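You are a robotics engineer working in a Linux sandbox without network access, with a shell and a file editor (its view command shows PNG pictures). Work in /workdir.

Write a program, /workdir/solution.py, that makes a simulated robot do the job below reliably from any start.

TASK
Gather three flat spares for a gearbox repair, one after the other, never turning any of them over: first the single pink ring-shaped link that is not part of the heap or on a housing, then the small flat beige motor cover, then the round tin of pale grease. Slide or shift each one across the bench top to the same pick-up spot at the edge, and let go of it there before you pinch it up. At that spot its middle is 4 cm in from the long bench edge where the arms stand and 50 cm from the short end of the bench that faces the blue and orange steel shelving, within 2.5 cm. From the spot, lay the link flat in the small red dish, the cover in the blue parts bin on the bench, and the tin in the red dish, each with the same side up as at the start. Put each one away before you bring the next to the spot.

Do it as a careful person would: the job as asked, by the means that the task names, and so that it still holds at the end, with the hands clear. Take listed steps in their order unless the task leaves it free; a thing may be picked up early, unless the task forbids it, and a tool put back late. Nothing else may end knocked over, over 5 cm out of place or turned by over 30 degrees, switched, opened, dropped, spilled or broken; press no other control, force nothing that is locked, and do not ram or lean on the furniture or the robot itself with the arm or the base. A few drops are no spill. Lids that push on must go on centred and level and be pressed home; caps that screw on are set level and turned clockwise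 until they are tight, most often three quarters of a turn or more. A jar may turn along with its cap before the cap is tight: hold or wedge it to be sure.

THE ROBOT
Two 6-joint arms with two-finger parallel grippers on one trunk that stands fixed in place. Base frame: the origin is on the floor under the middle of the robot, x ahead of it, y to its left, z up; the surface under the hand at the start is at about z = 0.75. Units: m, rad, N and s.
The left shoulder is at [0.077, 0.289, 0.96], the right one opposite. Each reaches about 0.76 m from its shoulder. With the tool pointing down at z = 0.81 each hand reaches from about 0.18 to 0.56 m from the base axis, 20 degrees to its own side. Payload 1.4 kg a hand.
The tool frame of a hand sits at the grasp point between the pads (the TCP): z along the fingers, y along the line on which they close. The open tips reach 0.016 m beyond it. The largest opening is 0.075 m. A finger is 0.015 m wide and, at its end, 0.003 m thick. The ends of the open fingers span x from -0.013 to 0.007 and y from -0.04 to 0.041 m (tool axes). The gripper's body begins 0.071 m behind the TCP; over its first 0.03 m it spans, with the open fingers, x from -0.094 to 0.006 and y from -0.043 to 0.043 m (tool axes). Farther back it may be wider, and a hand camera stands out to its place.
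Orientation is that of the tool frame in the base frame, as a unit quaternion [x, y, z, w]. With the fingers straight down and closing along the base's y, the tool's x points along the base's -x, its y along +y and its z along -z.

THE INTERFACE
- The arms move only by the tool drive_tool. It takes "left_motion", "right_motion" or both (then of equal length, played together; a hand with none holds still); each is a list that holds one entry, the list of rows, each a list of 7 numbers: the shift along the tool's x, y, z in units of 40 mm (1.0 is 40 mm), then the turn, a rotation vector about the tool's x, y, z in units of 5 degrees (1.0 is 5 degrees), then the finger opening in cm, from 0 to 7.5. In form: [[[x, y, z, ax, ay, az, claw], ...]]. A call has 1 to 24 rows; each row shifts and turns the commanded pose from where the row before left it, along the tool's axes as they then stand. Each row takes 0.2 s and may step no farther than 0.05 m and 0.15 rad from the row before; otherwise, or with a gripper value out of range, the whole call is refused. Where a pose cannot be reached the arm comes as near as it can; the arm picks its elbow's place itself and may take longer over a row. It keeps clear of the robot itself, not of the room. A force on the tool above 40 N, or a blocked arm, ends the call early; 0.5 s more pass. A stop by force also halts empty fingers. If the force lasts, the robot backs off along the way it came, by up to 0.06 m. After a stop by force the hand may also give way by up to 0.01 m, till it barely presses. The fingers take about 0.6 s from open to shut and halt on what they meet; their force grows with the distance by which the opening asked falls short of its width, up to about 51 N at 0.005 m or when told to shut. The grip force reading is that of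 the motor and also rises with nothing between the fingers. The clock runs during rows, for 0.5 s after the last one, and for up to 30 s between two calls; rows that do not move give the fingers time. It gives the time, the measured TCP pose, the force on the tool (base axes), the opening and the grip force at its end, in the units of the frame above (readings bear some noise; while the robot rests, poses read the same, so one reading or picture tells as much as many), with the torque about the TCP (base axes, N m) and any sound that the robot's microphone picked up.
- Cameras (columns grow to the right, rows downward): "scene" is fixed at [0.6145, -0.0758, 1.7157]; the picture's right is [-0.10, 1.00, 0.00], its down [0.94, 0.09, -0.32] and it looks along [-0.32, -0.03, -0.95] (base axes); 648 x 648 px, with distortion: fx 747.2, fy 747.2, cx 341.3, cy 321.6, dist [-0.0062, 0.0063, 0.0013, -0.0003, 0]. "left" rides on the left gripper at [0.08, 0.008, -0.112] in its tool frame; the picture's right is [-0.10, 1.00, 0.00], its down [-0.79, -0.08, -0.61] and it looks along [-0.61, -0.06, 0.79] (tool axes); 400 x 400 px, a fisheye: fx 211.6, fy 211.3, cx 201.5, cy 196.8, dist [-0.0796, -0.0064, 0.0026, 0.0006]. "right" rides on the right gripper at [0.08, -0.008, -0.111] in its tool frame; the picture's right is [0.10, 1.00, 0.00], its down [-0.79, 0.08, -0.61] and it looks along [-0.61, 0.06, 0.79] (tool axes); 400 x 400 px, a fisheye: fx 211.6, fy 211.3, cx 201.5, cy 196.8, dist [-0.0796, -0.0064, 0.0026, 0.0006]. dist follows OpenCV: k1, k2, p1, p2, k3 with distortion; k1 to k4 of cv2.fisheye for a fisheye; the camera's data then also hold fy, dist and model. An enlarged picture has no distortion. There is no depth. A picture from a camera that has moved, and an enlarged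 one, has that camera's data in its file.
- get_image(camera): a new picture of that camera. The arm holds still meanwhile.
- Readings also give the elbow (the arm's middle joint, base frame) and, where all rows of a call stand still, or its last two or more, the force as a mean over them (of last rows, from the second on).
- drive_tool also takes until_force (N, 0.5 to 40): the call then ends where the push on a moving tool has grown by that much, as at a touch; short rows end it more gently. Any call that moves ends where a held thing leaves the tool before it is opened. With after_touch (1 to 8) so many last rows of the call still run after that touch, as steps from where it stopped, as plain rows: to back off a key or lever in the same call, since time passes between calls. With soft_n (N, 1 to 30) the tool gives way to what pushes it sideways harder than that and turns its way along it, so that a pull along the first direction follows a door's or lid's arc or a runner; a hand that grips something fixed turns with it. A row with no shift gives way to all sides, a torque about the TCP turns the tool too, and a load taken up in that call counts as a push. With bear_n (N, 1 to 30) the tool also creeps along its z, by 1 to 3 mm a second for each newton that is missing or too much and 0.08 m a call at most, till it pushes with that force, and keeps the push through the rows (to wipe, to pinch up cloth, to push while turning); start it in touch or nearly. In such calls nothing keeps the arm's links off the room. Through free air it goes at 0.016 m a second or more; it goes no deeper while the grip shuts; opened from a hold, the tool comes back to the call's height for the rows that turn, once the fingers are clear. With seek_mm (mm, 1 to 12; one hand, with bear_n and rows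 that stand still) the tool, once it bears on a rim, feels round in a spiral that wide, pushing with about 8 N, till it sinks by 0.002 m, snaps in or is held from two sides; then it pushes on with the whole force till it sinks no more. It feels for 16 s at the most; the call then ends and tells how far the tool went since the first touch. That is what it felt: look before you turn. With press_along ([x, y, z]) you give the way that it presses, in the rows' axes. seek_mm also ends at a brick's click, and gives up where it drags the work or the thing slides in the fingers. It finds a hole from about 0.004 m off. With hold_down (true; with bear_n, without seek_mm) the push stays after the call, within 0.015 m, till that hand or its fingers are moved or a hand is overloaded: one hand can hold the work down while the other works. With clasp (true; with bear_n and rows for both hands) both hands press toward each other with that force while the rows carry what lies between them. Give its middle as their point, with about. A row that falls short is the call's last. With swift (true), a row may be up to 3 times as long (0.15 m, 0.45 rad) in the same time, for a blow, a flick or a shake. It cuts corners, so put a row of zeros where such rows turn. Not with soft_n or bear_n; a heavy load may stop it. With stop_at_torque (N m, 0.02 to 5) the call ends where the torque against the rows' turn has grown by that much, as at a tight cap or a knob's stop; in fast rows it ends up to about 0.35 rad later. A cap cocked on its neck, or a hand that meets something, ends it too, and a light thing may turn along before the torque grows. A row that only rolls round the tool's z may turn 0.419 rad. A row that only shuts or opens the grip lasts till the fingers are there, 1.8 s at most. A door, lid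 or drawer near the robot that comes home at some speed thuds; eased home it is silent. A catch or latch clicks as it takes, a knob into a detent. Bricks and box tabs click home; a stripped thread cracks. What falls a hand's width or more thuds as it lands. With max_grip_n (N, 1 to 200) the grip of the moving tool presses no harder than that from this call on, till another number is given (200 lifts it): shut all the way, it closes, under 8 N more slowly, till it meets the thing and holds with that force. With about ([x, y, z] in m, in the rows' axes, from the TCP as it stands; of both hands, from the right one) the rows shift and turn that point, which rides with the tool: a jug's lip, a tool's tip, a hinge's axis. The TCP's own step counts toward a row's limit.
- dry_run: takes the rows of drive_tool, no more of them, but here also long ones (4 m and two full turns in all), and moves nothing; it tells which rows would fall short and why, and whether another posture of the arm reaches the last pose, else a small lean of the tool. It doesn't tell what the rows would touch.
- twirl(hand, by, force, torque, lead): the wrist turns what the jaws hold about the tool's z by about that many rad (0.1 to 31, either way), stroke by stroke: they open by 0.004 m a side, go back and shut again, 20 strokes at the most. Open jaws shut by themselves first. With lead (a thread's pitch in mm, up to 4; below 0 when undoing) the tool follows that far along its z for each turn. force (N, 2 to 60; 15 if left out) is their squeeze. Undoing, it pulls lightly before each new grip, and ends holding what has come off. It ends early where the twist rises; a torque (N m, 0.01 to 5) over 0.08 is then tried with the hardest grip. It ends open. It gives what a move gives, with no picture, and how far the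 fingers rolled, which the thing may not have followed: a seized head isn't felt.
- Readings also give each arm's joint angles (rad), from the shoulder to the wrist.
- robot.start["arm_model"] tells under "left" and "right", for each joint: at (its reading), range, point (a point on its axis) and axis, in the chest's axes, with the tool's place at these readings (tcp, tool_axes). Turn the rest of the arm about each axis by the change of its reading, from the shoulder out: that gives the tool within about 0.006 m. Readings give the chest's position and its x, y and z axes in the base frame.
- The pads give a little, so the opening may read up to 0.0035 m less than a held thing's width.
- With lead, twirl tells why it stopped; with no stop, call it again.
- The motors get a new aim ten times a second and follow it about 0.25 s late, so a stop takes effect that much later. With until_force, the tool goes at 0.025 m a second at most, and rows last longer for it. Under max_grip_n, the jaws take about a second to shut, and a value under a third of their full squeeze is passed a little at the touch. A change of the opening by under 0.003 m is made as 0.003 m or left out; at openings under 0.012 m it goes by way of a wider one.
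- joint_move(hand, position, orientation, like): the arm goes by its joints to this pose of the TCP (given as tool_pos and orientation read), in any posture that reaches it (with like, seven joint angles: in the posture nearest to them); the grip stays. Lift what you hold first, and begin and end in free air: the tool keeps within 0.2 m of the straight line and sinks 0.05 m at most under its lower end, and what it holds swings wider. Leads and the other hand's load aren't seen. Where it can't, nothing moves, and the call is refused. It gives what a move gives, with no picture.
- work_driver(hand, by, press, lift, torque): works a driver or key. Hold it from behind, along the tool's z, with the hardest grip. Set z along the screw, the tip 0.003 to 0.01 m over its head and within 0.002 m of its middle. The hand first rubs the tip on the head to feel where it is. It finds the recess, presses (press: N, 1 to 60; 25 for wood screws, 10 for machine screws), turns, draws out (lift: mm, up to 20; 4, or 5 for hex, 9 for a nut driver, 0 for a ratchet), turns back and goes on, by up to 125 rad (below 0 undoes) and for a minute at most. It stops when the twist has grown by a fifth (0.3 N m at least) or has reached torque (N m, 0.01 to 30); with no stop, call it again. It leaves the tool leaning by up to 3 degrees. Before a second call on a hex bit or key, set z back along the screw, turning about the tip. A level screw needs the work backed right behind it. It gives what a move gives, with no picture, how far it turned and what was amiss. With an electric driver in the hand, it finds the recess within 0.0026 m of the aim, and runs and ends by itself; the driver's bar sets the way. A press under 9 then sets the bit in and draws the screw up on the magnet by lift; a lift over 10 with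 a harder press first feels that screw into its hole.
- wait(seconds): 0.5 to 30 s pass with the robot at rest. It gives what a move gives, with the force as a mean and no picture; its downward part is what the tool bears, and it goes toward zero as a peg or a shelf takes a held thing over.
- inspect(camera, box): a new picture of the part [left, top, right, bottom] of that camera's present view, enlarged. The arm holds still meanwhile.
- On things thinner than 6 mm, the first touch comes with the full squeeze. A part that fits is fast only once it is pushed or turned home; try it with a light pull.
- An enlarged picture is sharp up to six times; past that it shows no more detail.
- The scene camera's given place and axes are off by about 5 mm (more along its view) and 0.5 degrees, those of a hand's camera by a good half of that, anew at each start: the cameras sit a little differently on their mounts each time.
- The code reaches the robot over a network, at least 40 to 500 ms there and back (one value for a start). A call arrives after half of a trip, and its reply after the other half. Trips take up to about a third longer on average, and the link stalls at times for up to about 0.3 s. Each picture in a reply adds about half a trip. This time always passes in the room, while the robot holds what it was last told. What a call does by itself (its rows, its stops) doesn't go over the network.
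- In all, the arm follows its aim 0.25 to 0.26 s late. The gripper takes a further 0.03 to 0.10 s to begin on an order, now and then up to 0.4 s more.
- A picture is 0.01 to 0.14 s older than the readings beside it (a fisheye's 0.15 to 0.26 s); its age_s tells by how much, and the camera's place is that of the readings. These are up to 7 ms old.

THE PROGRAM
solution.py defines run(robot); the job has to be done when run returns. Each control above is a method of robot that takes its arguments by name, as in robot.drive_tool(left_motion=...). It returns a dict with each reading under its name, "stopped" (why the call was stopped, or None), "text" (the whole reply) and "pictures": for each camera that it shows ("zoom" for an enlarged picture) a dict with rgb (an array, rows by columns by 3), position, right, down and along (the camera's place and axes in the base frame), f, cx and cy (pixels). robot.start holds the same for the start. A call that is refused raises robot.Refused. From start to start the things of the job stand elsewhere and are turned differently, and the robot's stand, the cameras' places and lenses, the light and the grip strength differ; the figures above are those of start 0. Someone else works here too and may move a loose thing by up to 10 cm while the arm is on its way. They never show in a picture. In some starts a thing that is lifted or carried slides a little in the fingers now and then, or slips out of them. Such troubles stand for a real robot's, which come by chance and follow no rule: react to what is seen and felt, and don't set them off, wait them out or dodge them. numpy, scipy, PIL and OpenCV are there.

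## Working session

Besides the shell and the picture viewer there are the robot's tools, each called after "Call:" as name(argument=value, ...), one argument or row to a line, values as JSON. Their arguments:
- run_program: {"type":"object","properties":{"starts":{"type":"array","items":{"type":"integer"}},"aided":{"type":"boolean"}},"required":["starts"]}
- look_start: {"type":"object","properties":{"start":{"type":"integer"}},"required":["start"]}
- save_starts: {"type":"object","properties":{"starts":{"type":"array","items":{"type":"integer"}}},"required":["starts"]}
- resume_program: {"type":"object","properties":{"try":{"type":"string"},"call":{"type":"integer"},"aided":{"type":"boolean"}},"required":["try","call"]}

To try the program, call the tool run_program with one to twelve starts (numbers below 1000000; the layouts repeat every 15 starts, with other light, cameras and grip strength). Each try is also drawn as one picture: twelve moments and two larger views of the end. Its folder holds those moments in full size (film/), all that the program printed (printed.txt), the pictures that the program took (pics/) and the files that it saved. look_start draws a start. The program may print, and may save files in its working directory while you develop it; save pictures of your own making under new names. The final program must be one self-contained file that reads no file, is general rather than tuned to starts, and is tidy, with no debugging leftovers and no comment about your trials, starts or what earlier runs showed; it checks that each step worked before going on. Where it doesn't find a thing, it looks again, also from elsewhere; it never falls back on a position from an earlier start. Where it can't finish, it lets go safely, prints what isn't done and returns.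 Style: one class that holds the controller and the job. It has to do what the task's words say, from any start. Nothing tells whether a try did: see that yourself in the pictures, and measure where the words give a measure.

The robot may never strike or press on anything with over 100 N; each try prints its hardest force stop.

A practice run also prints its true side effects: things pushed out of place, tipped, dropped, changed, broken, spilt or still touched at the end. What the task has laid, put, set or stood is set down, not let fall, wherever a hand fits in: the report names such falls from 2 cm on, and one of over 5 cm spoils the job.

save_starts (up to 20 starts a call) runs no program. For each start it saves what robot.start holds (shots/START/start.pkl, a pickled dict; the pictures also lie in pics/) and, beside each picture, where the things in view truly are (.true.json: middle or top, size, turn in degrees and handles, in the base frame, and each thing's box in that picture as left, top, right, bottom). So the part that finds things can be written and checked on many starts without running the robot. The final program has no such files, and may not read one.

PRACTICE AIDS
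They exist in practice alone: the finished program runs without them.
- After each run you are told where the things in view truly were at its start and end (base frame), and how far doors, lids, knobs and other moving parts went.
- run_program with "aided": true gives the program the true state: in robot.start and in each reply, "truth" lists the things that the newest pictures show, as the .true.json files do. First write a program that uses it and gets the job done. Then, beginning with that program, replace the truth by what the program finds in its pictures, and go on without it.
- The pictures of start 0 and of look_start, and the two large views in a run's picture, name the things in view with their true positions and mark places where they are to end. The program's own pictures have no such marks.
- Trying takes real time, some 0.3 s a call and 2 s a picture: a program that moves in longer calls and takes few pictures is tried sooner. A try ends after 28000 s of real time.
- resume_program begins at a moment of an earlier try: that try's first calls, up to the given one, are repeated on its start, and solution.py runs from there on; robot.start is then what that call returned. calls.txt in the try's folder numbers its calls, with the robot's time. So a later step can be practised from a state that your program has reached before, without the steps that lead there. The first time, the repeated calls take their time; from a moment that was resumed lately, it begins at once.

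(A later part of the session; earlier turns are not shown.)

View /workdir/runs/011_start0/film.png

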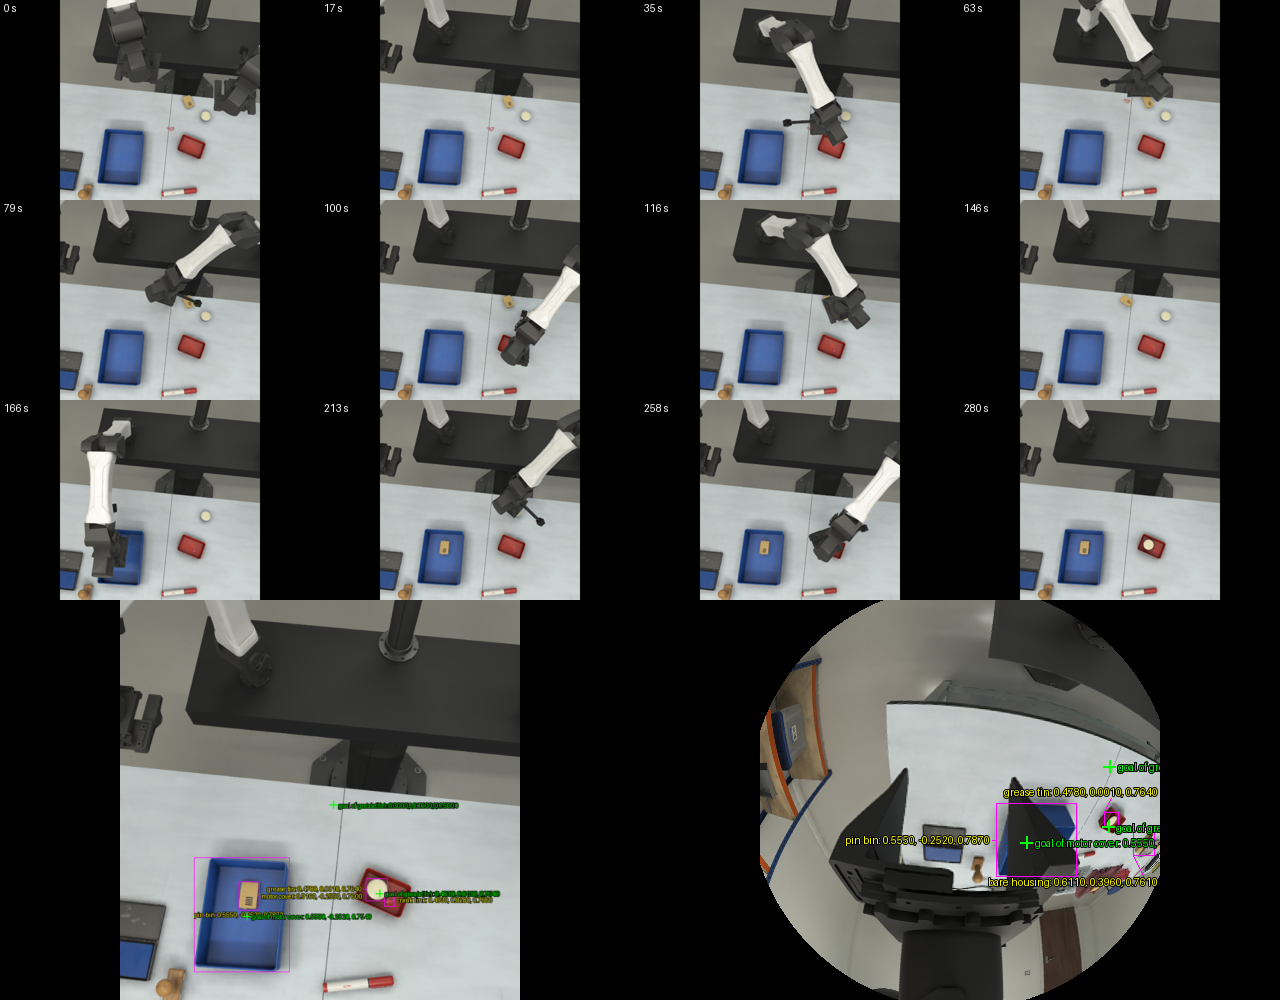

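```bash
cd /workdir && grep -v -e '^     fit' -e 'corner' -e 'get_image' -e 'inspect' runs/011_start0/dev.txt | cut -c1-170 | sed -n 28,400p
```

```text
   survey dish[484.8 17.3 750.0 -107 1] d[0.8 4.3] bin[553.6 -249.0 750.0 2 1] d[-1.4 3.0] link[417.5 -72.3 750.0 95 1] d[1.5 5.7] cover[290.5 -6.9 750.0 27 1] d[-0.5 6.1
== slide_to_spot link dish
   plan_slide right [417.1 -68.4 750.0 95 0] cost 4.4 path [357.5 -81.7 750.0 95 0] [297.9 -95.1 750.0 95 0] (2.1s)
    26 t35 r n19 [419.1 -69.1 791.3 95 0] lag [2.0 -0.7 6.3] g27.8/0 F [0 0 1]  
   survey dish[484.8 17.3 750.0 -107 1] d[0.8 4.3] bin[553.6 -249.0 750.0 2 1] d[-1.4 3.0] link?[417.5 -72.3 750.0 95 1] d[1.5 5.7] cover?[290.5 -6.9 750.0 27 1] d[-0.5 6
   align right n=5 shift [-1.5 7.5 -0.3] turn [ 2.3 -1.9 -2.1] (0.1s)
   note link True [417.6 -71.9 750.0 94 1] d[1.6 6.1] cands 0.87/0.87 (0.2s)
   hover_over right [417.3 -67.9 750.0 95 0] cost 4.4 (2.8s)
== pinch link
    29 t38 r n2 [418.3 -68.0 776.3 95 1] lag [3.0 -0.8 6.6] g27.8/0 F [1 0 2]  
    30 t38 r n2 [416.7 -67.6 763.2 95 1] lag [2.4 -0.5 5.8] g27.8/0 F [0 0 1]  
    31 t39 r n1 [417.5 -67.5 754.1 95 0] lag [2.6 -0.2 4.9] g27.8/0 F [-1  0  1]  
    32 t40 r n1 [417.8 -66.7 752.2 95 1] lag [3.0 0.7 6.0] g27.8/0 F [-1 -1  2]  
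    33 t41 r n1 [417.9 -67.6 751.6 95 1] lag [3.0 -0.2 8.4] g27.8/0 F [-4 -2  3]  
    34 t42 r n1 [417.8 -67.3 751.6 95 1] lag [2.9 0.1 11.4] g27.8/0 F [-2 -1  4]  
   note link True [417.4 -72.6 750.0 96 1] d[1.4 5.4] cands 0.88/0.88 (0.3s)
    36 t45 r n2 [418.6 -67.1 751.5 95 0] lag [3.7 0.2 11.3] g14.0/13 F [1 1 4]   |link [415.0 -79.0 752.0] y63 t0
    37 t45 r n1 [418.9 -68.7 753.2 95 0] lag [0.3 -1.6 2.7] g14.0/14 F [-8 -5  2]   |link [415.0 -80.0 754.0] y63 t1
    38 t46 r n2 [409.6 -69.7 751.9 96 0] lag [7.6 0.1 3.1] g14.0/13 F [4 2 0]   |link [407.0 -83.0 752.0] y63 t0
    39 t48 r n3 [391.4 -72.1 752.0 96 0] lag [11.0 2.8 3.1] g14.0/13 F [5 4 0]   |link [389.0 -85.0 752.0] y63 t1
    40 t49 r n2 [372.9 -81.2 751.7 96 -0] lag [7.5 -0.2 1.7] g14.0/13 F [4 3 0]   |link [370.0 -93.0 752.0] y63 t1
    41 t50 r n2 [357.9 -82.9 751.5 96 -0] lag [7.4 -1.4 1.4] g14.0/13 F [5 3 0]   |link [355.0 -95.0 752.0] y63 t1
    42 t51 r n2 [344.6 -84.3 751.7 96 -0] lag [9.0 -0.7 1.5] g14.0/13 F [4 2 0]   |link [342.0 -96.0 752.0] y63 t1
    43 t52 r n2 [327.5 -88.0 751.6 96 -0] lag [6.7 -0.3 0.9] g14.0/12 F [4 3 0]   |link [324.0 -100.0 752.0] y63 t1
    44 t53 r n2 [313.6 -90.0 751.6 96 -0] lag [7.5 1.4 0.9] g14.0/13 F [4 2 0]   |link [310.0 -101.0 752.0] y63 t1
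    45 t54 r n2 [298.3 -95.1 751.5 96 -0] lag [7.4 1.3 0.6] g14.0/13 F [3 1 0]   |link [294.0 -106.0 752.0] y63 t0
    46 t55 r n1 [299.4 -96.7 753.2 96 -0] lag [1.0 -1.6 1.7] g14.0/13 F [-3 -3  1]   |link [294.0 -106.0 754.0] y64 t1
    47 t56 r n1 [298.9 -97.1 751.6 96 -0] lag [0.6 -2.0 3.1] g14.0/13 F [-3 -1  2]   |link [294.0 -107.0 752.0] y64 t1
    48 t57 r n1 [299.0 -97.0 751.3 96 -0] lag [0.7 -1.9 5.8] g14.0/13 F [-2 -2  2]  
    49 t58 r n1 [298.9 -96.9 751.2 96 -0] lag [0.6 -1.8 8.7] g14.0/13 F [ 0 -1  6]  
== release right
    50 t58 r n1 [299.2 -97.9 751.8 96 -1] lag [-0.4 0.9 0.6] g14.0/13 F [-1  0  1]  
    51 t60 r n2 [297.7 -98.4 752.0 96 -1] lag [-1.9 0.3 0.8] g27.8/0 F [-1  0  1]  
    52 t61 r n5 [294.9 -101.9 786.7 96 -1] lag [-4.7 -3.2 -4.5] g28.1/0 F [ 1  0 -3]  
== withdraw
    53 t63 r n4 [297.7 -101.3 851.2 96 -1] lag [-1.9 -2.6 -3.8] g28.1/0 F [ 0  0 -2]  
    54 t66 r n15 [249.0 -453.1 985.0 0 0] lag [-1.0 -3.1 0.0] g74.9/0 F [-4  2 -2]  
== locate link dish
   note link True [294.9 -101.2 750.0 80 1] d[0.9 5.8] cands 0.92/0.92 (0.1s)
   survey dish[484.8 17.3 750.0 -107 1] d[0.8 4.3] bin[553.6 -249.0 750.0 2 1] d[-1.4 3.0] link[294.9 -101.2 750.0 80 1] d[0.9 5.8] cover[290.5 -6.9 750.0 27 1] d[-0.5 6.
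== put_away link dish
    57 t74 l n23 [297.7 -99.8 791.5 -100 17] lag [2.1 -2.6 4.9] g27.8/0 F [ 1 -1  1]  
   survey dish[484.8 17.3 750.0 -107 1] d[0.8 4.3] bin[553.6 -249.0 750.0 2 1] d[-1.4 3.0] link?[294.9 -101.2 750.0 80 1] d[0.9 5.8] cover[290.5 -6.9 750.0 27 1] d[-0.5 6
   align left n=2 shift [-3.8 3.9 -0.1] turn [-0.2 -2.  -0.4] (0.2s)
   note link True [295.1 -100.3 750.0 79 1] d[1.1 6.7] cands 0.87/0.87 (0.1s)
   hover_over left [295.9 -96.4 751.6 -100 17] cost 4.0 (1.8s)
== pinch link
    60 t76 l n2 [293.9 -96.2 777.3 -100 17] lag [0.1 -2.4 4.6] g27.8/0 F [-3  4  2]  
    61 t77 l n2 [296.4 -96.8 766.2 -100 17] lag [0.6 -2.8 5.1] g27.8/0 F [0 1 1]  
    62 t78 l n1 [296.6 -96.7 756.6 -100 17] lag [1.4 -3.2 5.1] g27.8/0 F [ 1 -1  2]  
    63 t78 l n1 [296.4 -96.8 754.4 -100 17] lag [1.2 -3.3 5.9] g27.8/0 F [ 0 -1  2]  
    64 t79 l n1 [296.8 -97.1 752.7 -100 17] lag [1.5 -3.6 7.2] g27.8/0 F [0 1 3]  
    65 t80 l n1 [296.8 -97.1 752.6 -100 17] lag [1.5 -3.6 10.1] g27.8/0 F [-1  1  4]  
   note link True [295.9 -98.7 750.0 80 1] d[1.9 8.3] cands 0.88/0.88 (0.1s)
    67 t83 l n2 [299.3 -99.8 752.3 -100 18] lag [4.0 -6.2 9.8] g14.0/14 F [-2  2  3]   |link [297.0 -108.0 752.0] y51 t1
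== carry link
    68 t88 l n24 [481.9 37.8 797.5 -2 17] lag [-0.9 -1.4 2.9] g14.0/14 F [-10   7  -1]   |link [488.0 28.0 799.0] y149 t1
    69 t89 l n1 [481.9 37.6 797.7 -2 17] lag [-0.9 -1.6 3.1] g14.0/14 F [-5  4  0]  
   survey dish?[484.8 17.3 750.0 -107 1] d[0.8 4.3] bin[553.6 -249.0 750.0 2 1] d[-1.4 3.0] link?[485.9 37.4 750.0 178 1] d[-2.1 9.4] cover[290.5 -6.9 750.0 27 1] d[-0.5 
   align left n=3 shift [-2.1 2.4 3.3] turn [-0.4 -1.4 -0.5] (0.1s)
    72 t91 l n2 [483.0 38.2 791.3 -2 17] lag [-0.7 -2.6 5.8] g14.0/14 F [ 0 -1  2]   |link [487.0 30.0 789.0] y149 t1
    73 t92 l n1 [483.5 38.9 789.7 -2 17] lag [0.1 -3.0 6.9] g14.0/14 F [ 2 -2  1]   |link [488.0 31.0 787.0] y149 t1
    74 t93 l n2 [483.5 39.1 777.1 -2 17] lag [0.8 -3.1 7.3] g14.0/14 F [ 0 -1  0]   |link [488.0 31.0 775.0] y149 t1
    75 t94 l n1 [482.3 39.7 767.2 -2 17] lag [0.4 -2.7 6.9] g14.0/14 F [ 5 -4  1]   |link [487.0 32.0 765.0] y149 t1
    76 t94 l n1 [481.9 40.0 764.9 -2 17] lag [-0.0 -2.4 7.6] g14.0/14 F [0 0 1]   |link [487.0 32.0 763.0] y149 t1
    77 t95 l n1 [481.7 39.8 761.1 -2 17] lag [-0.2 -2.6 6.8] g14.0/14 F [0 0 1]   |link [486.0 32.0 759.0] y149 t1
    78 t96 l n1 [482.5 39.4 758.6 -2 17] lag [0.6 -3.0 7.3] g14.0/14 F [ 3 -2  1]   |link [487.0 32.0 756.0] y150 t1
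    79 t97 l n1 [484.7 38.2 758.0 -2 18] lag [2.7 -4.2 9.7] g14.0/15 F [-1  0  4]   |link [489.0 30.0 756.0] y150 t1
    80 t98 l n1 [486.6 36.9 757.8 -2 18] lag [4.6 -5.4 12.5] g14.0/14 F [ 0 -2  4]   |link [491.0 29.0 756.0] y150 t1
== release left
    81 t99 l n1 [488.4 33.1 759.4 -2 19] lag [-2.8 1.6 1.5] g14.0/14 F [-9  6  2]   |link [494.0 28.0 757.0] y150 t1
    82 t100 l n2 [489.1 33.4 759.5 -2 19] lag [-2.1 1.9 1.6] g22.9/0 F [0 0 0]   |link [495.0 28.0 756.0] y150 t0
    83 t102 l n5 [487.1 34.2 785.9 -3 18] lag [-4.1 2.7 -11.9] g22.9/0 F [ 0  0 -3]  
    84 t103 l n1 [487.1 34.0 798.3 -3 18] lag [-4.0 2.5 -11.7] g22.9/0 F [-3  2 -3]  
   align left n=3 shift [-0.9 4.4 2.2] turn [-0.4 -1.1 -0.2] (0.3s)
   note link True [496.6 34.2 754.0 165 1] d[1.6 6.2] cands 0.95/0.95 (0.1s)
== withdraw
    86 t105 l n3 [490.1 35.3 842.3 -2 18] lag [-2.2 1.8 -12.7] g22.9/0 F [-1  1 -2]  
    87 t109 l n19 [249.4 446.5 984.2 0 0] lag [-0.6 -3.5 -0.8] g74.9/0 F [-3 -2 -2]  
== locate link dish
   survey dish[484.8 17.3 750.0 -107 1] d[0.8 4.3] bin[553.6 -249.0 750.0 2 1] d[-1.4 3.0] link[496.6 34.2 754.0 165 1] d[1.6 6.2] cover[290.5 -6.9 750.0 27 1] d[-0.5 6.1
== withdraw
== locate cover bin
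   survey dish[484.8 17.3 750.0 -107 1] d[0.8 4.3] bin[553.6 -249.0 750.0 2 1] d[-1.4 3.0] link[496.6 34.2 754.0 165 1] d[1.6 6.2] cover[290.5 -6.9 750.0 27 1] d[-0.5 6.1
== slide_to_spot cover bin
   plan_slide right [290.5 -6.9 754.0 27 -10] cost 0.5 path [294.4 -53.0 754.0 42 -10] [298.3 -99.1 754.0 57 -10] (0.4s)
    90 t116 r n20 [293.2 -4.8 795.6 27 -9] lag [2.7 2.0 6.7] g51.0/0 F [-3 -2  1]  
   survey dish[484.8 17.3 750.0 -107 1] d[0.8 4.3] bin[553.6 -249.0 750.0 2 1] d[-1.4 3.0] link[496.6 34.2 754.0 165 1] d[1.6 6.2] cover?[290.5 -6.9 750.0 27 1] d[-0.5 6.
   align right n=4 shift [-2.1 12.8 -3.1] turn [ 2.2 -1.3 -1.9] (0.1s)
   note cover True [290.2 -7.1 750.0 27 1] d[-0.8 5.9] cands 0.95/0.95 (0.0s)
   hover_over right [290.2 -7.1 754.0 27 -10] cost 0.5 (1.1s)
== pinch cover
    93 t118 r n2 [287.3 -7.2 775.3 27 -10] lag [-0.2 2.0 2.0] g51.0/0 F [ 0 -1  1]  
    94 t119 r n1 [288.0 -9.2 776.8 27 -10] lag [-2.3 -0.1 -1.1] g51.0/0 F [ 4  4 -1]  
    95 t120 r n1 [290.9 -7.7 779.6 27 -10] lag [-1.5 -0.7 -1.5] g51.0/0 F [-1 -1 -1]  
    96 t121 r n2 [293.4 -4.2 776.3 27 -9] lag [1.7 2.2 6.8] g51.0/0 F [0 0 1]  
    97 t121 r n1 [289.3 -8.7 766.8 27 -9] lag [0.9 0.6 5.6] g51.0/0 F [-3 -2  2]  
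    98 t122 r n1 [288.8 -8.7 757.7 27 -10] lag [-0.5 -1.0 4.4] g51.0/0 F [-3 -3  1]  
    99 t123 r n1 [290.4 -6.0 757.7 27 -9] lag [-0.3 0.0 3.1] g51.0/0 F [-4 -4  2]  
    100 t124 r n1 [291.4 -5.7 757.2 27 -9] lag [0.9 1.4 6.3] g51.0/0 F [ 0 -1  2]  
    101 t125 r n1 [291.1 -5.8 754.7 27 -9] lag [1.9 2.7 7.0] g51.0/0 F [-1  0  2]  
   note cover True [291.1 -7.7 750.0 25 1] d[0.1 5.3] cands 0.96/0.96 (0.0s)
    103 t127 r n2 [289.9 -7.0 752.8 27 -9] lag [0.7 1.5 5.2] g36.1/18 F [-4 -2  1]  
    104 t128 r n1 [290.5 -7.1 753.1 27 -9] lag [0.5 -0.2 1.3] g36.1/19 F [ 4  4 -1]  
    105 t129 r n2 [291.1 -16.6 753.4 32 -9] lag [0.0 5.6 2.1] g36.1/18 F [ 4  5 -1]   |cover [291.0 -21.0 756.0] y-147 t1
    106 t130 r n3 [292.6 -38.0 753.5 37 -10] lag [-0.4 5.2 2.7] g36.1/19 F [3 5 1]   |cover [292.0 -43.0 757.0] y-143 t1
    107 t131 r n2 [293.7 -52.2 753.5 42 -10] lag [-1.1 6.0 3.4] g36.1/18 F [4 6 0]   |cover [293.0 -57.0 756.0] y-137 t1
    108 t132 r n2 [294.4 -70.8 753.4 47 -10] lag [-2.4 3.6 3.7] g36.1/18 F [5 6 0]   |cover [293.0 -76.0 756.0] y-132 t0
    109 t133 r n2 [297.3 -84.9 752.9 52 -10] lag [-2.1 2.4 3.8] g36.1/18 F [3 4 2]   |cover [296.0 -90.0 756.0] y-127 t0
    110 t134 r n2 [297.9 -100.9 752.8 57 -10] lag [-2.4 0.5 4.2] g36.1/18 F [-3 -1  2]   |cover [297.0 -106.0 756.0] y-122 t0
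    111 t135 r n1 [297.0 -101.4 753.3 57 -10] lag [-0.9 -0.4 0.5] g36.1/18 F [ 2  2 -1]   |cover [297.0 -107.0 756.0] y-122 t0
    112 t136 r n1 [296.9 -101.0 753.1 57 -10] lag [-1.0 -0.0 3.3] g36.1/18 F [2 2 2]  
    113 t137 r n1 [297.6 -100.8 752.9 57 -10] lag [-0.4 0.2 6.1] g36.1/18 F [2 3 2]  
== release right
    114 t138 r n1 [297.2 -101.2 753.3 57 -10] lag [-0.0 -0.6 0.4] g36.1/18 F [ 4  3 -1]  
    115 t139 r n2 [297.1 -101.3 753.4 57 -10] lag [-0.1 -0.7 0.5] g52.0/0 F [2 3 0]  
    116 t141 r n5 [294.4 -103.5 787.6 57 -10] lag [-2.9 -2.9 -5.3] g52.0/0 F [ 0  0 -2]  
== withdraw
    117 t142 r n4 [296.1 -102.9 852.3 57 -10] lag [-1.2 -2.3 -2.7] g52.0/0 F [ 0 -1 -3]  
    118 t146 r n15 [251.0 -451.2 984.9 -0 0] lag [1.0 -1.2 -0.1] g74.9/0 F [-3  2 -2]  
== locate cover bin
   note cover True [295.5 -101.6 750.0 58 1] d[-1.5 5.4] cands 0.96/0.96 (0.1s)
   survey dish[484.8 17.3 750.0 -107 1] d[0.8 4.3] bin[553.6 -249.0 750.0 2 1] d[-1.4 3.0] link[496.6 34.2 754.0 165 1] d[1.6 6.2] cover[295.5 -101.6 750.0 58 1] d[-1.5 5
== put_away cover bin
    121 t151 r n17 [298.6 -101.8 794.2 58 7] lag [3.0 -0.3 5.6] g52.0/0 F [-1  0  1]  
   survey dish[484.8 17.3 750.0 -107 1] d[0.8 4.3] bin[553.6 -249.0 750.0 2 1] d[-1.4 3.0] link[496.6 34.2 754.0 165 1] d[1.6 6.2] cover?[295.5 -101.6 750.0 58 1] d[-1.5 
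   align right n=4 shift [-4.0 10.8 1.4] turn [ 2.  -1.7 -1.6] (0.2s)
   note cover True [295.7 -101.5 750.0 58 1] d[-1.3 5.5] cands 0.95/0.95 (0.1s)
   hover_over right [295.7 -101.5 753.6 58 6] cost 0.1 (0.8s)
== pinch cover
    124 t153 r n2 [296.7 -101.8 779.4 58 6] lag [4.0 -0.5 5.5] g52.0/0 F [0 0 3]  
    125 t154 r n2 [296.1 -101.6 766.8 58 6] lag [4.4 -0.6 4.7] g52.0/0 F [0 0 2]  
    126 t155 r n1 [294.4 -102.0 758.2 58 6] lag [3.2 -1.0 4.4] g52.0/0 F [1 0 1]  
    127 t156 r n1 [294.7 -101.8 753.6 58 6] lag [2.1 -1.3 4.4] g52.0/0 F [0 0 2]  
   note cover False  cands 0.67/0.67 (0.1s)
    129 t158 r n2 [294.5 -101.5 752.4 58 6] lag [1.9 -1.0 3.2] g36.1/19 F [-3 -2  1]   |cover [296.0 -106.0 756.0] y-122 t0
== carry cover
    130 t164 r n24 [449.5 -207.5 845.4 17 6] lag [-61.9 42.9 -1.2] g36.1/19 F [-8 -2 -1]   |cover [454.0 -215.0 850.0] y-161 t1
    131 t166 r n8 [510.4 -249.9 851.8 2 6] lag [-1.0 0.6 5.3] g36.1/19 F [-6 -1  0]   |cover [515.0 -260.0 856.0] y-177 t1
   survey dish[484.8 17.3 750.0 -107 1] d[0.8 4.3] bin[553.6 -249.0 750.0 2 1] d[-1.4 3.0] link[496.6 34.2 754.0 165 1] d[1.6 6.2] cover?[510.4 -249.9 750.0 2 1] d[-4.6 1
   align right n=3 shift [-0.9 4.9 2.5] turn [ 1.6 -2.4 -1.3] (0.1s)
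    134 t168 r n4 [515.0 -252.5 822.4 2 7] lag [2.6 -1.5 8.0] g36.1/19 F [ 0 -1  1]   |cover [517.0 -258.0 826.0] y-177 t0
    135 t170 r n4 [512.0 -249.1 792.2 2 7] lag [3.2 -0.2 9.6] g36.1/19 F [0 0 1]   |cover [514.0 -255.0 796.0] y-177 t0
    136 t171 r n2 [510.8 -249.9 776.3 2 7] lag [2.6 0.3 7.3] g36.1/19 F [0 0 2]   |cover [513.0 -255.0 780.0] y-177 t0
    137 t172 r n1 [510.1 -251.0 775.7 2 6] lag [1.3 -0.3 4.4] g36.1/19 F [-9 -1  2]   |cover [512.0 -255.0 779.0] y-177 t0
    138 t172 r n1 [512.3 -250.2 778.8 2 7] lag [2.2 -0.0 4.6] g36.1/19 F [-6  0  0]   |cover [514.0 -255.0 782.0] y-177 t0
    139 t173 r n1 [513.5 -250.2 772.3 2 7] lag [4.3 0.2 7.3] g36.1/20 F [2 0 0]   |cover [516.0 -255.0 776.0] y-177 t1
    140 t174 r n1 [509.9 -251.0 767.4 2 6] lag [2.8 -0.4 5.0] g36.1/19 F [0 0 1]   |cover [512.0 -255.0 771.0] y-177 t0
    141 t175 r n1 [509.4 -250.0 768.0 2 6] lag [0.7 0.0 3.4] g36.1/20 F [ 1  0 -1]   |cover [511.0 -255.0 771.0] y-177 t0
    142 t176 r n1 [512.2 -249.9 770.2 2 6] lag [1.5 0.6 4.0] g36.1/19 F [-6  0  2]   |cover [514.0 -255.0 774.0] y-177 t0
    143 t177 r n1 [512.0 -249.5 769.7 2 6] lag [1.3 1.0 6.5] g36.1/19 F [-4 -2  2]   |cover [514.0 -255.0 773.0] y-177 t0
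    144 t178 r n1 [512.2 -250.0 767.2 2 6] lag [1.5 0.5 7.0] g36.1/19 F [-3 -1  2]   |cover [514.0 -255.0 771.0] y-177 t0
    145 t178 r n1 [512.6 -249.7 764.2 2 6] lag [1.9 0.8 7.0] g36.1/19 F [-3 -1  2]   |cover [514.0 -255.0 768.0] y-177 t0
    146 t179 r n1 [514.5 -250.1 762.8 2 7] lag [3.8 0.4 8.6] g36.1/19 F [0 0 2]   |cover [516.0 -255.0 766.0] y-177 t0
    147 t180 r n1 [513.7 -250.1 758.5 2 7] lag [3.1 0.4 7.3] g36.1/19 F [1 0 1]   |cover [516.0 -255.0 762.0] y-177 t0
    148 t181 r n1 [514.0 -249.7 756.7 2 7] lag [3.3 0.8 8.5] g36.1/19 F [0 0 2]   |cover [516.0 -255.0 760.0] y-177 t0
    149 t182 r n1 [514.0 -249.7 756.6 2 7] lag [3.3 0.8 11.4] g36.1/19 F [0 0 3]  
== release right
    150 t183 r n1 [514.2 -249.7 756.8 2 7] lag [-3.1 -0.8 0.2] g36.1/19 F [-6  0  0]  
    151 t184 r n2 [514.4 -249.7 757.0 2 7] lag [-2.9 -0.8 0.4] g45.2/0 F [-3 -1  0]  
    152 t186 r n5 [514.6 -249.8 787.8 2 6] lag [-2.7 -0.9 -8.8] g45.2/0 F [ 0  0 -2]  
    153 t187 r n3 [514.5 -249.1 853.8 2 6] lag [-2.8 -0.2 -6.2] g45.2/0 F [-6 -1 -2]  
   align right n=4 shift [-1.1 4.1 0.4] turn [ 1.7 -2.6 -1.5] (0.2s)
   note cover True [513.2 -250.7 754.0 2 1] d[-2.8 4.3] cands 0.89/0.89 0.82/0.50 (0.1s)
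== withdraw
    155 t191 r n14 [251.4 -449.3 982.4 -0 -0] lag [1.4 0.7 -2.6] g74.9/0 F [ 0  0 -2]  
== locate cover bin
   survey dish[484.8 17.3 750.0 -107 1] d[0.8 4.3] bin[553.6 -249.0 750.0 2 1] d[-1.4 3.0] link[496.6 34.2 754.0 165 1] d[1.6 6.2] cover[513.2 -250.7 754.0 2 1] d[-2.8 4.
== withdraw
== locate tin dish
   survey dish[484.8 17.3 750.0 -107 1] d[0.8 4.3] bin[553.6 -249.0 750.0 2 1] d[-1.4 3.0] link[496.6 34.2 754.0 165 1] d[1.6 6.2] cover[513.2 -250.7 754.0 2 1] d[-2.8 4.
== slide_to_spot tin dish
   plan_slide left [350.5 71.0 758.6 -125 6] cost 3.2 path [324.4 -14.0 758.6 -125 6] [298.3 -99.1 758.6 -125 6] (1.6s)
    158 t199 l n24 [333.4 129.9 875.8 -107 5] lag [-17.0 58.9 82.3] g57.2/0 F [-1  3 -1]  
    159 t201 l n8 [353.5 71.0 799.1 -125 6] lag [3.1 -0.1 5.6] g57.2/0 F [ 0 -2  1]  
   survey dish[484.8 17.3 750.0 -107 1] d[0.8 4.3] bin[553.6 -249.0 750.0 2 1] d[-1.4 3.0] link[496.6 34.2 754.0 165 1] d[1.6 6.2] cover[513.2 -250.7 754.0 2 1] d[-2.8 4.
   align left n=4 shift [0.3 4.0 4.1] turn [-0.4 -0.4 -0.5] (0.1s)
   note tin True [350.5 71.0 750.0 175 1] d[0.5 6.0] cands 0.97/0.97 (0.1s)
   hover_over left [350.5 71.0 758.6 -125 6] cost 3.2 (2.2s)
== pinch tin
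    162 t204 l n2 [350.4 70.6 783.2 -126 6] lag [3.0 -0.5 4.2] g57.2/0 F [-3  3  1]  
    163 t204 l n2 [350.1 70.7 773.0 -126 6] lag [2.6 -0.8 4.6] g57.2/0 F [0 1 0]  
    164 t205 l n1 [351.2 71.6 764.0 -125 6] lag [3.3 -0.2 5.0] g57.2/0 F [-1  0  2]  
    165 t206 l n1 [349.8 70.8 758.9 -126 6] lag [2.5 -0.4 5.3] g57.2/0 F [ 2 -1  2]  
   note tin True [348.0 76.2 750.0 4 1] d[-2.0 11.2] cands 0.74/0.74 (0.0s)
    167 t208 l n2 [349.2 71.7 757.2 -125 6] lag [2.0 0.5 3.6] g41.1/17 F [ 1 -1  1]   |tin [348.0 67.0 760.0] y-96 t0
    168 t209 l n1 [349.6 72.2 757.2 -125 6] lag [0.4 0.5 1.0] g41.1/17 F [0 0 1]  
    169 t211 l n2 [345.9 59.3 757.1 -126 6] lag [0.2 2.9 1.4] g41.1/17 F [-5  6  2]   |tin [344.0 54.0 760.0] y-96 t0
    170 t212 l n2 [342.4 40.5 757.0 -126 6] lag [0.8 0.7 1.8] g41.1/17 F [-5  6  2]   |tin [341.0 36.0 760.0] y-96 t0
    171 t213 l n2 [337.3 29.0 757.3 -126 6] lag [0.7 1.3 2.6] g41.1/17 F [-3  4  2]   |tin [336.0 25.0 760.0] y-96 t0
    172 t214 l n2 [332.1 15.2 757.7 -126 6] lag [-0.3 2.1 3.5] g41.1/17 F [-2  4  2]   |tin [331.0 11.0 760.0] y-96 t0
    173 t215 l n2 [330.2 0.7 757.7 -126 6] lag [1.2 2.7 4.0] g41.1/17 F [-2  4  2]   |tin [329.0 -4.0 760.0] y-96 t0
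    174 t216 l n2 [324.4 -13.2 757.7 -126 6] lag [1.2 3.6 4.5] g41.1/17 F [-2  4  3]   |tin [323.0 -18.0 760.0] y-96 t0
    175 t217 l n2 [319.8 -28.7 758.0 -126 6] lag [1.0 3.1 5.3] g41.1/18 F [-2  4  3]   |tin [318.0 -33.0 760.0] y-96 t0
    176 t218 l n2 [316.0 -43.6 758.2 -126 6] lag [1.4 1.8 6.3] g41.1/18 F [-3  4  2]   |tin [315.0 -48.0 760.0] y-96 t0
    177 t219 l n2 [312.5 -56.0 758.4 -126 6] lag [2.6 2.3 7.5] g41.1/17 F [-2  4  2]   |tin [311.0 -60.0 760.0] y-96 t0
    178 t220 l n2 [307.3 -71.5 758.7 -126 6] lag [3.0 1.6 9.0] g41.1/17 F [-3  6  2]   |tin [306.0 -76.0 760.0] y-96 t0
    179 t221 l n2 [301.7 -84.8 758.9 -126 6] lag [2.1 1.7 9.7] g41.1/17 F [-4  7  4]   |tin [301.0 -89.0 760.0] y-96 t0
    180 t222 l n2 [298.2 -99.9 759.1 -126 6] lag [2.0 0.8 9.9] g41.1/18 F [-2  6  2]   |tin [297.0 -104.0 760.0] y-96 t0
    181 t223 l n1 [298.7 -98.9 761.2 -125 6] lag [0.5 1.0 2.1] g41.1/17 F [-4  7  0]   |tin [297.0 -104.0 762.0] y-96 t0
    182 t224 l n1 [298.8 -98.9 759.5 -125 6] lag [0.6 1.0 3.4] g41.1/17 F [-3  5  1]   |tin [296.0 -104.0 760.0] y-96 t0
    183 t225 l n1 [298.5 -99.1 759.4 -125 6] lag [0.3 0.8 6.3] g41.1/17 F [-2  3  2]  
== release left
    184 t226 l n1 [299.1 -98.7 759.8 -125 6] lag [0.3 -0.4 0.4] g41.1/17 F [ 1 -2  1]   |tin [297.0 -104.0 760.0] y-96 t0
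    185 t227 l n2 [297.9 -97.1 760.0 -125 6] lag [-0.9 1.3 0.6] g55.9/0 F [-3  3  1]  
    186 t229 l n5 [296.6 -93.8 789.0 -125 5] lag [-2.2 4.6 -10.4] g55.9/0 F [ 1 -3 -2]   |tin [296.0 -104.0 760.0] y-96 t0
== withdraw
    187 t230 l n3 [297.5 -95.0 845.8 -125 5] lag [-1.3 3.4 -9.2] g55.9/0 F [-1  0 -3]  
    188 t235 l n21 [250.9 447.6 983.6 -0 0] lag [0.9 -2.4 -1.4] g74.9/0 F [-3 -1 -1]  
== locate tin dish
   note tin True [294.7 -98.1 750.0 1 1] d[-1.3 5.9] cands 0.99/0.99 (0.0s)
   survey dish[484.8 17.3 750.0 -107 1] d[0.8 4.3] bin[553.6 -249.0 750.0 2 1] d[-1.4 3.0] link[496.6 34.2 754.0 165 1] d[1.6 6.2] cover[513.2 -250.7 754.0 2 1] d[-2.8 4.
== put_away tin dish
    191 t242 l n23 [297.9 -99.5 797.0 -149 17] lag [3.3 -1.4 2.4] g55.9/0 F [0 1 2]  
   survey dish[484.8 17.3 750.0 -107 1] d[0.8 4.3] bin[553.6 -249.0 750.0 2 1] d[-1.4 3.0] link[496.6 34.2 754.0 165 1] d[1.6 6.2] cover[513.2 -250.7 754.0 2 1] d[-2.8 4.
   align left n=3 shift [-1.6 3.3 2.0] turn [ 0.6 -0.9 -1.3] (0.1s)
   note tin True [294.9 -98.1 750.0 114 1] d[-1.1 5.9] cands 0.95/0.95 0.63/0.46 (0.1s)
   hover_over left [294.9 -98.1 759.6 -149 17] cost 3.0 (1.6s)
== pinch tin
    194 t244 l n1 [290.7 -95.0 778.4 -149 17] lag [-0.9 1.7 -4.8] g55.9/0 F [ 2 -3  0]  
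    195 t245 l n1 [294.4 -98.7 786.4 -149 17] lag [-1.4 1.1 -4.0] g55.9/0 F [-1  2 -1]  
    196 t246 l n2 [296.8 -102.1 782.1 -149 17] lag [0.5 -2.9 4.6] g55.9/0 F [ 1 -3  1]  
    197 t247 l n1 [292.7 -95.2 769.5 -149 17] lag [-1.6 -0.1 0.5] g55.9/0 F [ 2 -3  1]  
    198 t248 l n1 [295.0 -97.9 774.0 -149 17] lag [-1.5 0.2 0.9] g55.9/0 F [-6  6  1]  
    199 t248 l n1 [296.2 -100.0 767.8 -149 17] lag [-0.2 -1.8 4.1] g55.9/0 F [0 0 1]  
    200 t249 l n1 [294.9 -98.4 764.2 -149 17] lag [-0.2 -2.1 3.7] g55.9/0 F [ 1 -1  1]  
    201 t250 l n1 [294.7 -97.8 760.8 -149 17] lag [-0.4 -1.8 5.0] g55.9/0 F [-1  0  1]  
   note tin True [297.9 -101.8 750.0 169 1] d[1.9 2.2] cands 0.79/0.79 (0.1s)
    203 t252 l n2 [295.1 -97.9 760.2 -149 17] lag [-0.0 -1.9 4.3] g41.1/18 F [0 0 2]   |tin [295.0 -102.0 760.0] y-96 t0
== carry tin
    204 t258 l n24 [477.3 2.1 803.6 -62 17] lag [-3.1 -0.9 1.0] g41.1/18 F [-5  4 -1]   |tin [477.0 -2.0 805.0] y-9 t2
   survey dish?[484.8 17.3 750.0 -107 1] d[0.8 4.3] bin[553.6 -249.0 750.0 2 1] d[-1.4 3.0] link?[496.6 34.2 754.0 165 1] d[1.6 6.2] cover[513.2 -250.7 754.0 2 1] d[-2.8 
   align left n=4 shift [-0.4 1.6 2.4] turn [ 0.1 -0.5 -0.8] (0.1s)
    207 t260 l n1 [482.0 2.2 798.4 -62 17] lag [-1.6 -1.7 2.8] g41.1/18 F [ 3 -2  0]   |tin [480.0 0.0 799.0] y-9 t2
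    208 t260 l n2 [481.0 2.8 787.6 -62 17] lag [-1.0 -1.9 5.8] g41.1/18 F [ 0 -1  1]   |tin [479.0 1.0 789.0] y-9 t2
    209 t261 l n1 [480.6 3.7 783.5 -62 17] lag [-0.8 -1.2 4.8] g41.1/18 F [-1  1  2]   |tin [478.0 1.0 785.0] y-9 t1
    210 t262 l n1 [480.7 3.4 774.5 -62 17] lag [-0.5 -0.8 3.7] g41.1/18 F [ 4 -4  0]   |tin [479.0 1.0 776.0] y-9 t2
    211 t263 l n1 [480.1 3.0 770.8 -62 17] lag [-1.2 -1.2 3.0] g41.1/18 F [-3  2  1]   |tin [478.0 1.0 772.0] y-9 t2
    212 t264 l n1 [480.6 1.9 769.3 -62 17] lag [-0.6 -2.4 4.5] g41.1/18 F [0 0 2]   |tin [479.0 1.0 771.0] y-9 t1
    213 t265 l n1 [480.8 1.8 765.6 -62 17] lag [-0.4 -2.4 3.8] g41.1/18 F [0 0 1]   |tin [479.0 1.0 767.0] y-9 t1
    214 t266 l n1 [480.4 2.4 763.2 -62 17] lag [-0.8 -1.8 4.4] g41.1/18 F [ 1 -1  2]   |tin [479.0 1.0 764.0] y-9 t1
    215 t266 l n1 [480.7 2.6 763.0 -62 17] lag [-0.5 -1.6 7.2] g41.1/18 F [ 0 -1  3]   |link [495.0 27.0 756.0] y150 t0
    216 t267 l n1 [480.9 2.5 762.9 -62 17] lag [-0.3 -1.8 10.0] g41.1/18 F [-1  1  4]  
== release left
    217 t268 l n1 [480.1 0.9 763.2 -62 18] lag [-0.5 0.2 0.3] g41.1/18 F [0 0 2]  
    218 t269 l n2 [479.7 1.4 761.7 -62 18] lag [-0.9 0.7 -1.2] g49.9/0 F [ 2 -1  1]  
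    219 t271 l n5 [475.8 4.7 788.2 -62 17] lag [-4.9 4.0 -14.6] g49.9/0 F [-1  0 -2]   |link [493.0 28.0 756.0] y148 t0 |tin [478.0 1.0 764.0] y-10 t0 |dish [483.0 13.0 7
    220 t272 l n1 [476.0 4.3 796.7 -62 17] lag [-4.7 3.6 -13.3] g49.9/0 F [ 3 -1 -3]  
   align left n=5 shift [1.1 2.8 1.9] turn [ 0.4 -0.3 -0.7] (0.2s)
   note tin True [481.3 3.3 754.0 22 1] d[3.3 2.3] cands 0.93/0.93 (0.1s)
== withdraw
    222 t274 l n3 [477.1 6.0 841.6 -62 16] lag [-5.2 4.1 -13.4] g49.9/0 F [-5  4 -3]  
    223 t278 l n20 [251.5 449.6 980.9 -0 -0] lag [1.5 -0.4 -4.1] g74.9/0 F [-3 -3 -3]  
== locate tin dish
   note link True [494.2 34.3 754.0 164 1] d[1.2 6.3] cands 0.95/0.95 (0.4s)
   note tin True [477.9 5.6 754.0 140 1] d[-0.1 4.6] cands 0.99/0.99 (0.0s)
   survey dish[484.8 17.3 750.0 -107 1] d[1.8 4.3] bin[553.6 -249.0 750.0 2 1] d[-1.4 3.0] link[494.2 34.3 754.0 164 1] d[1.2 6.3] cover[513.2 -250.7 754.0 2 1] d[-2.8 4.
== withdraw
```

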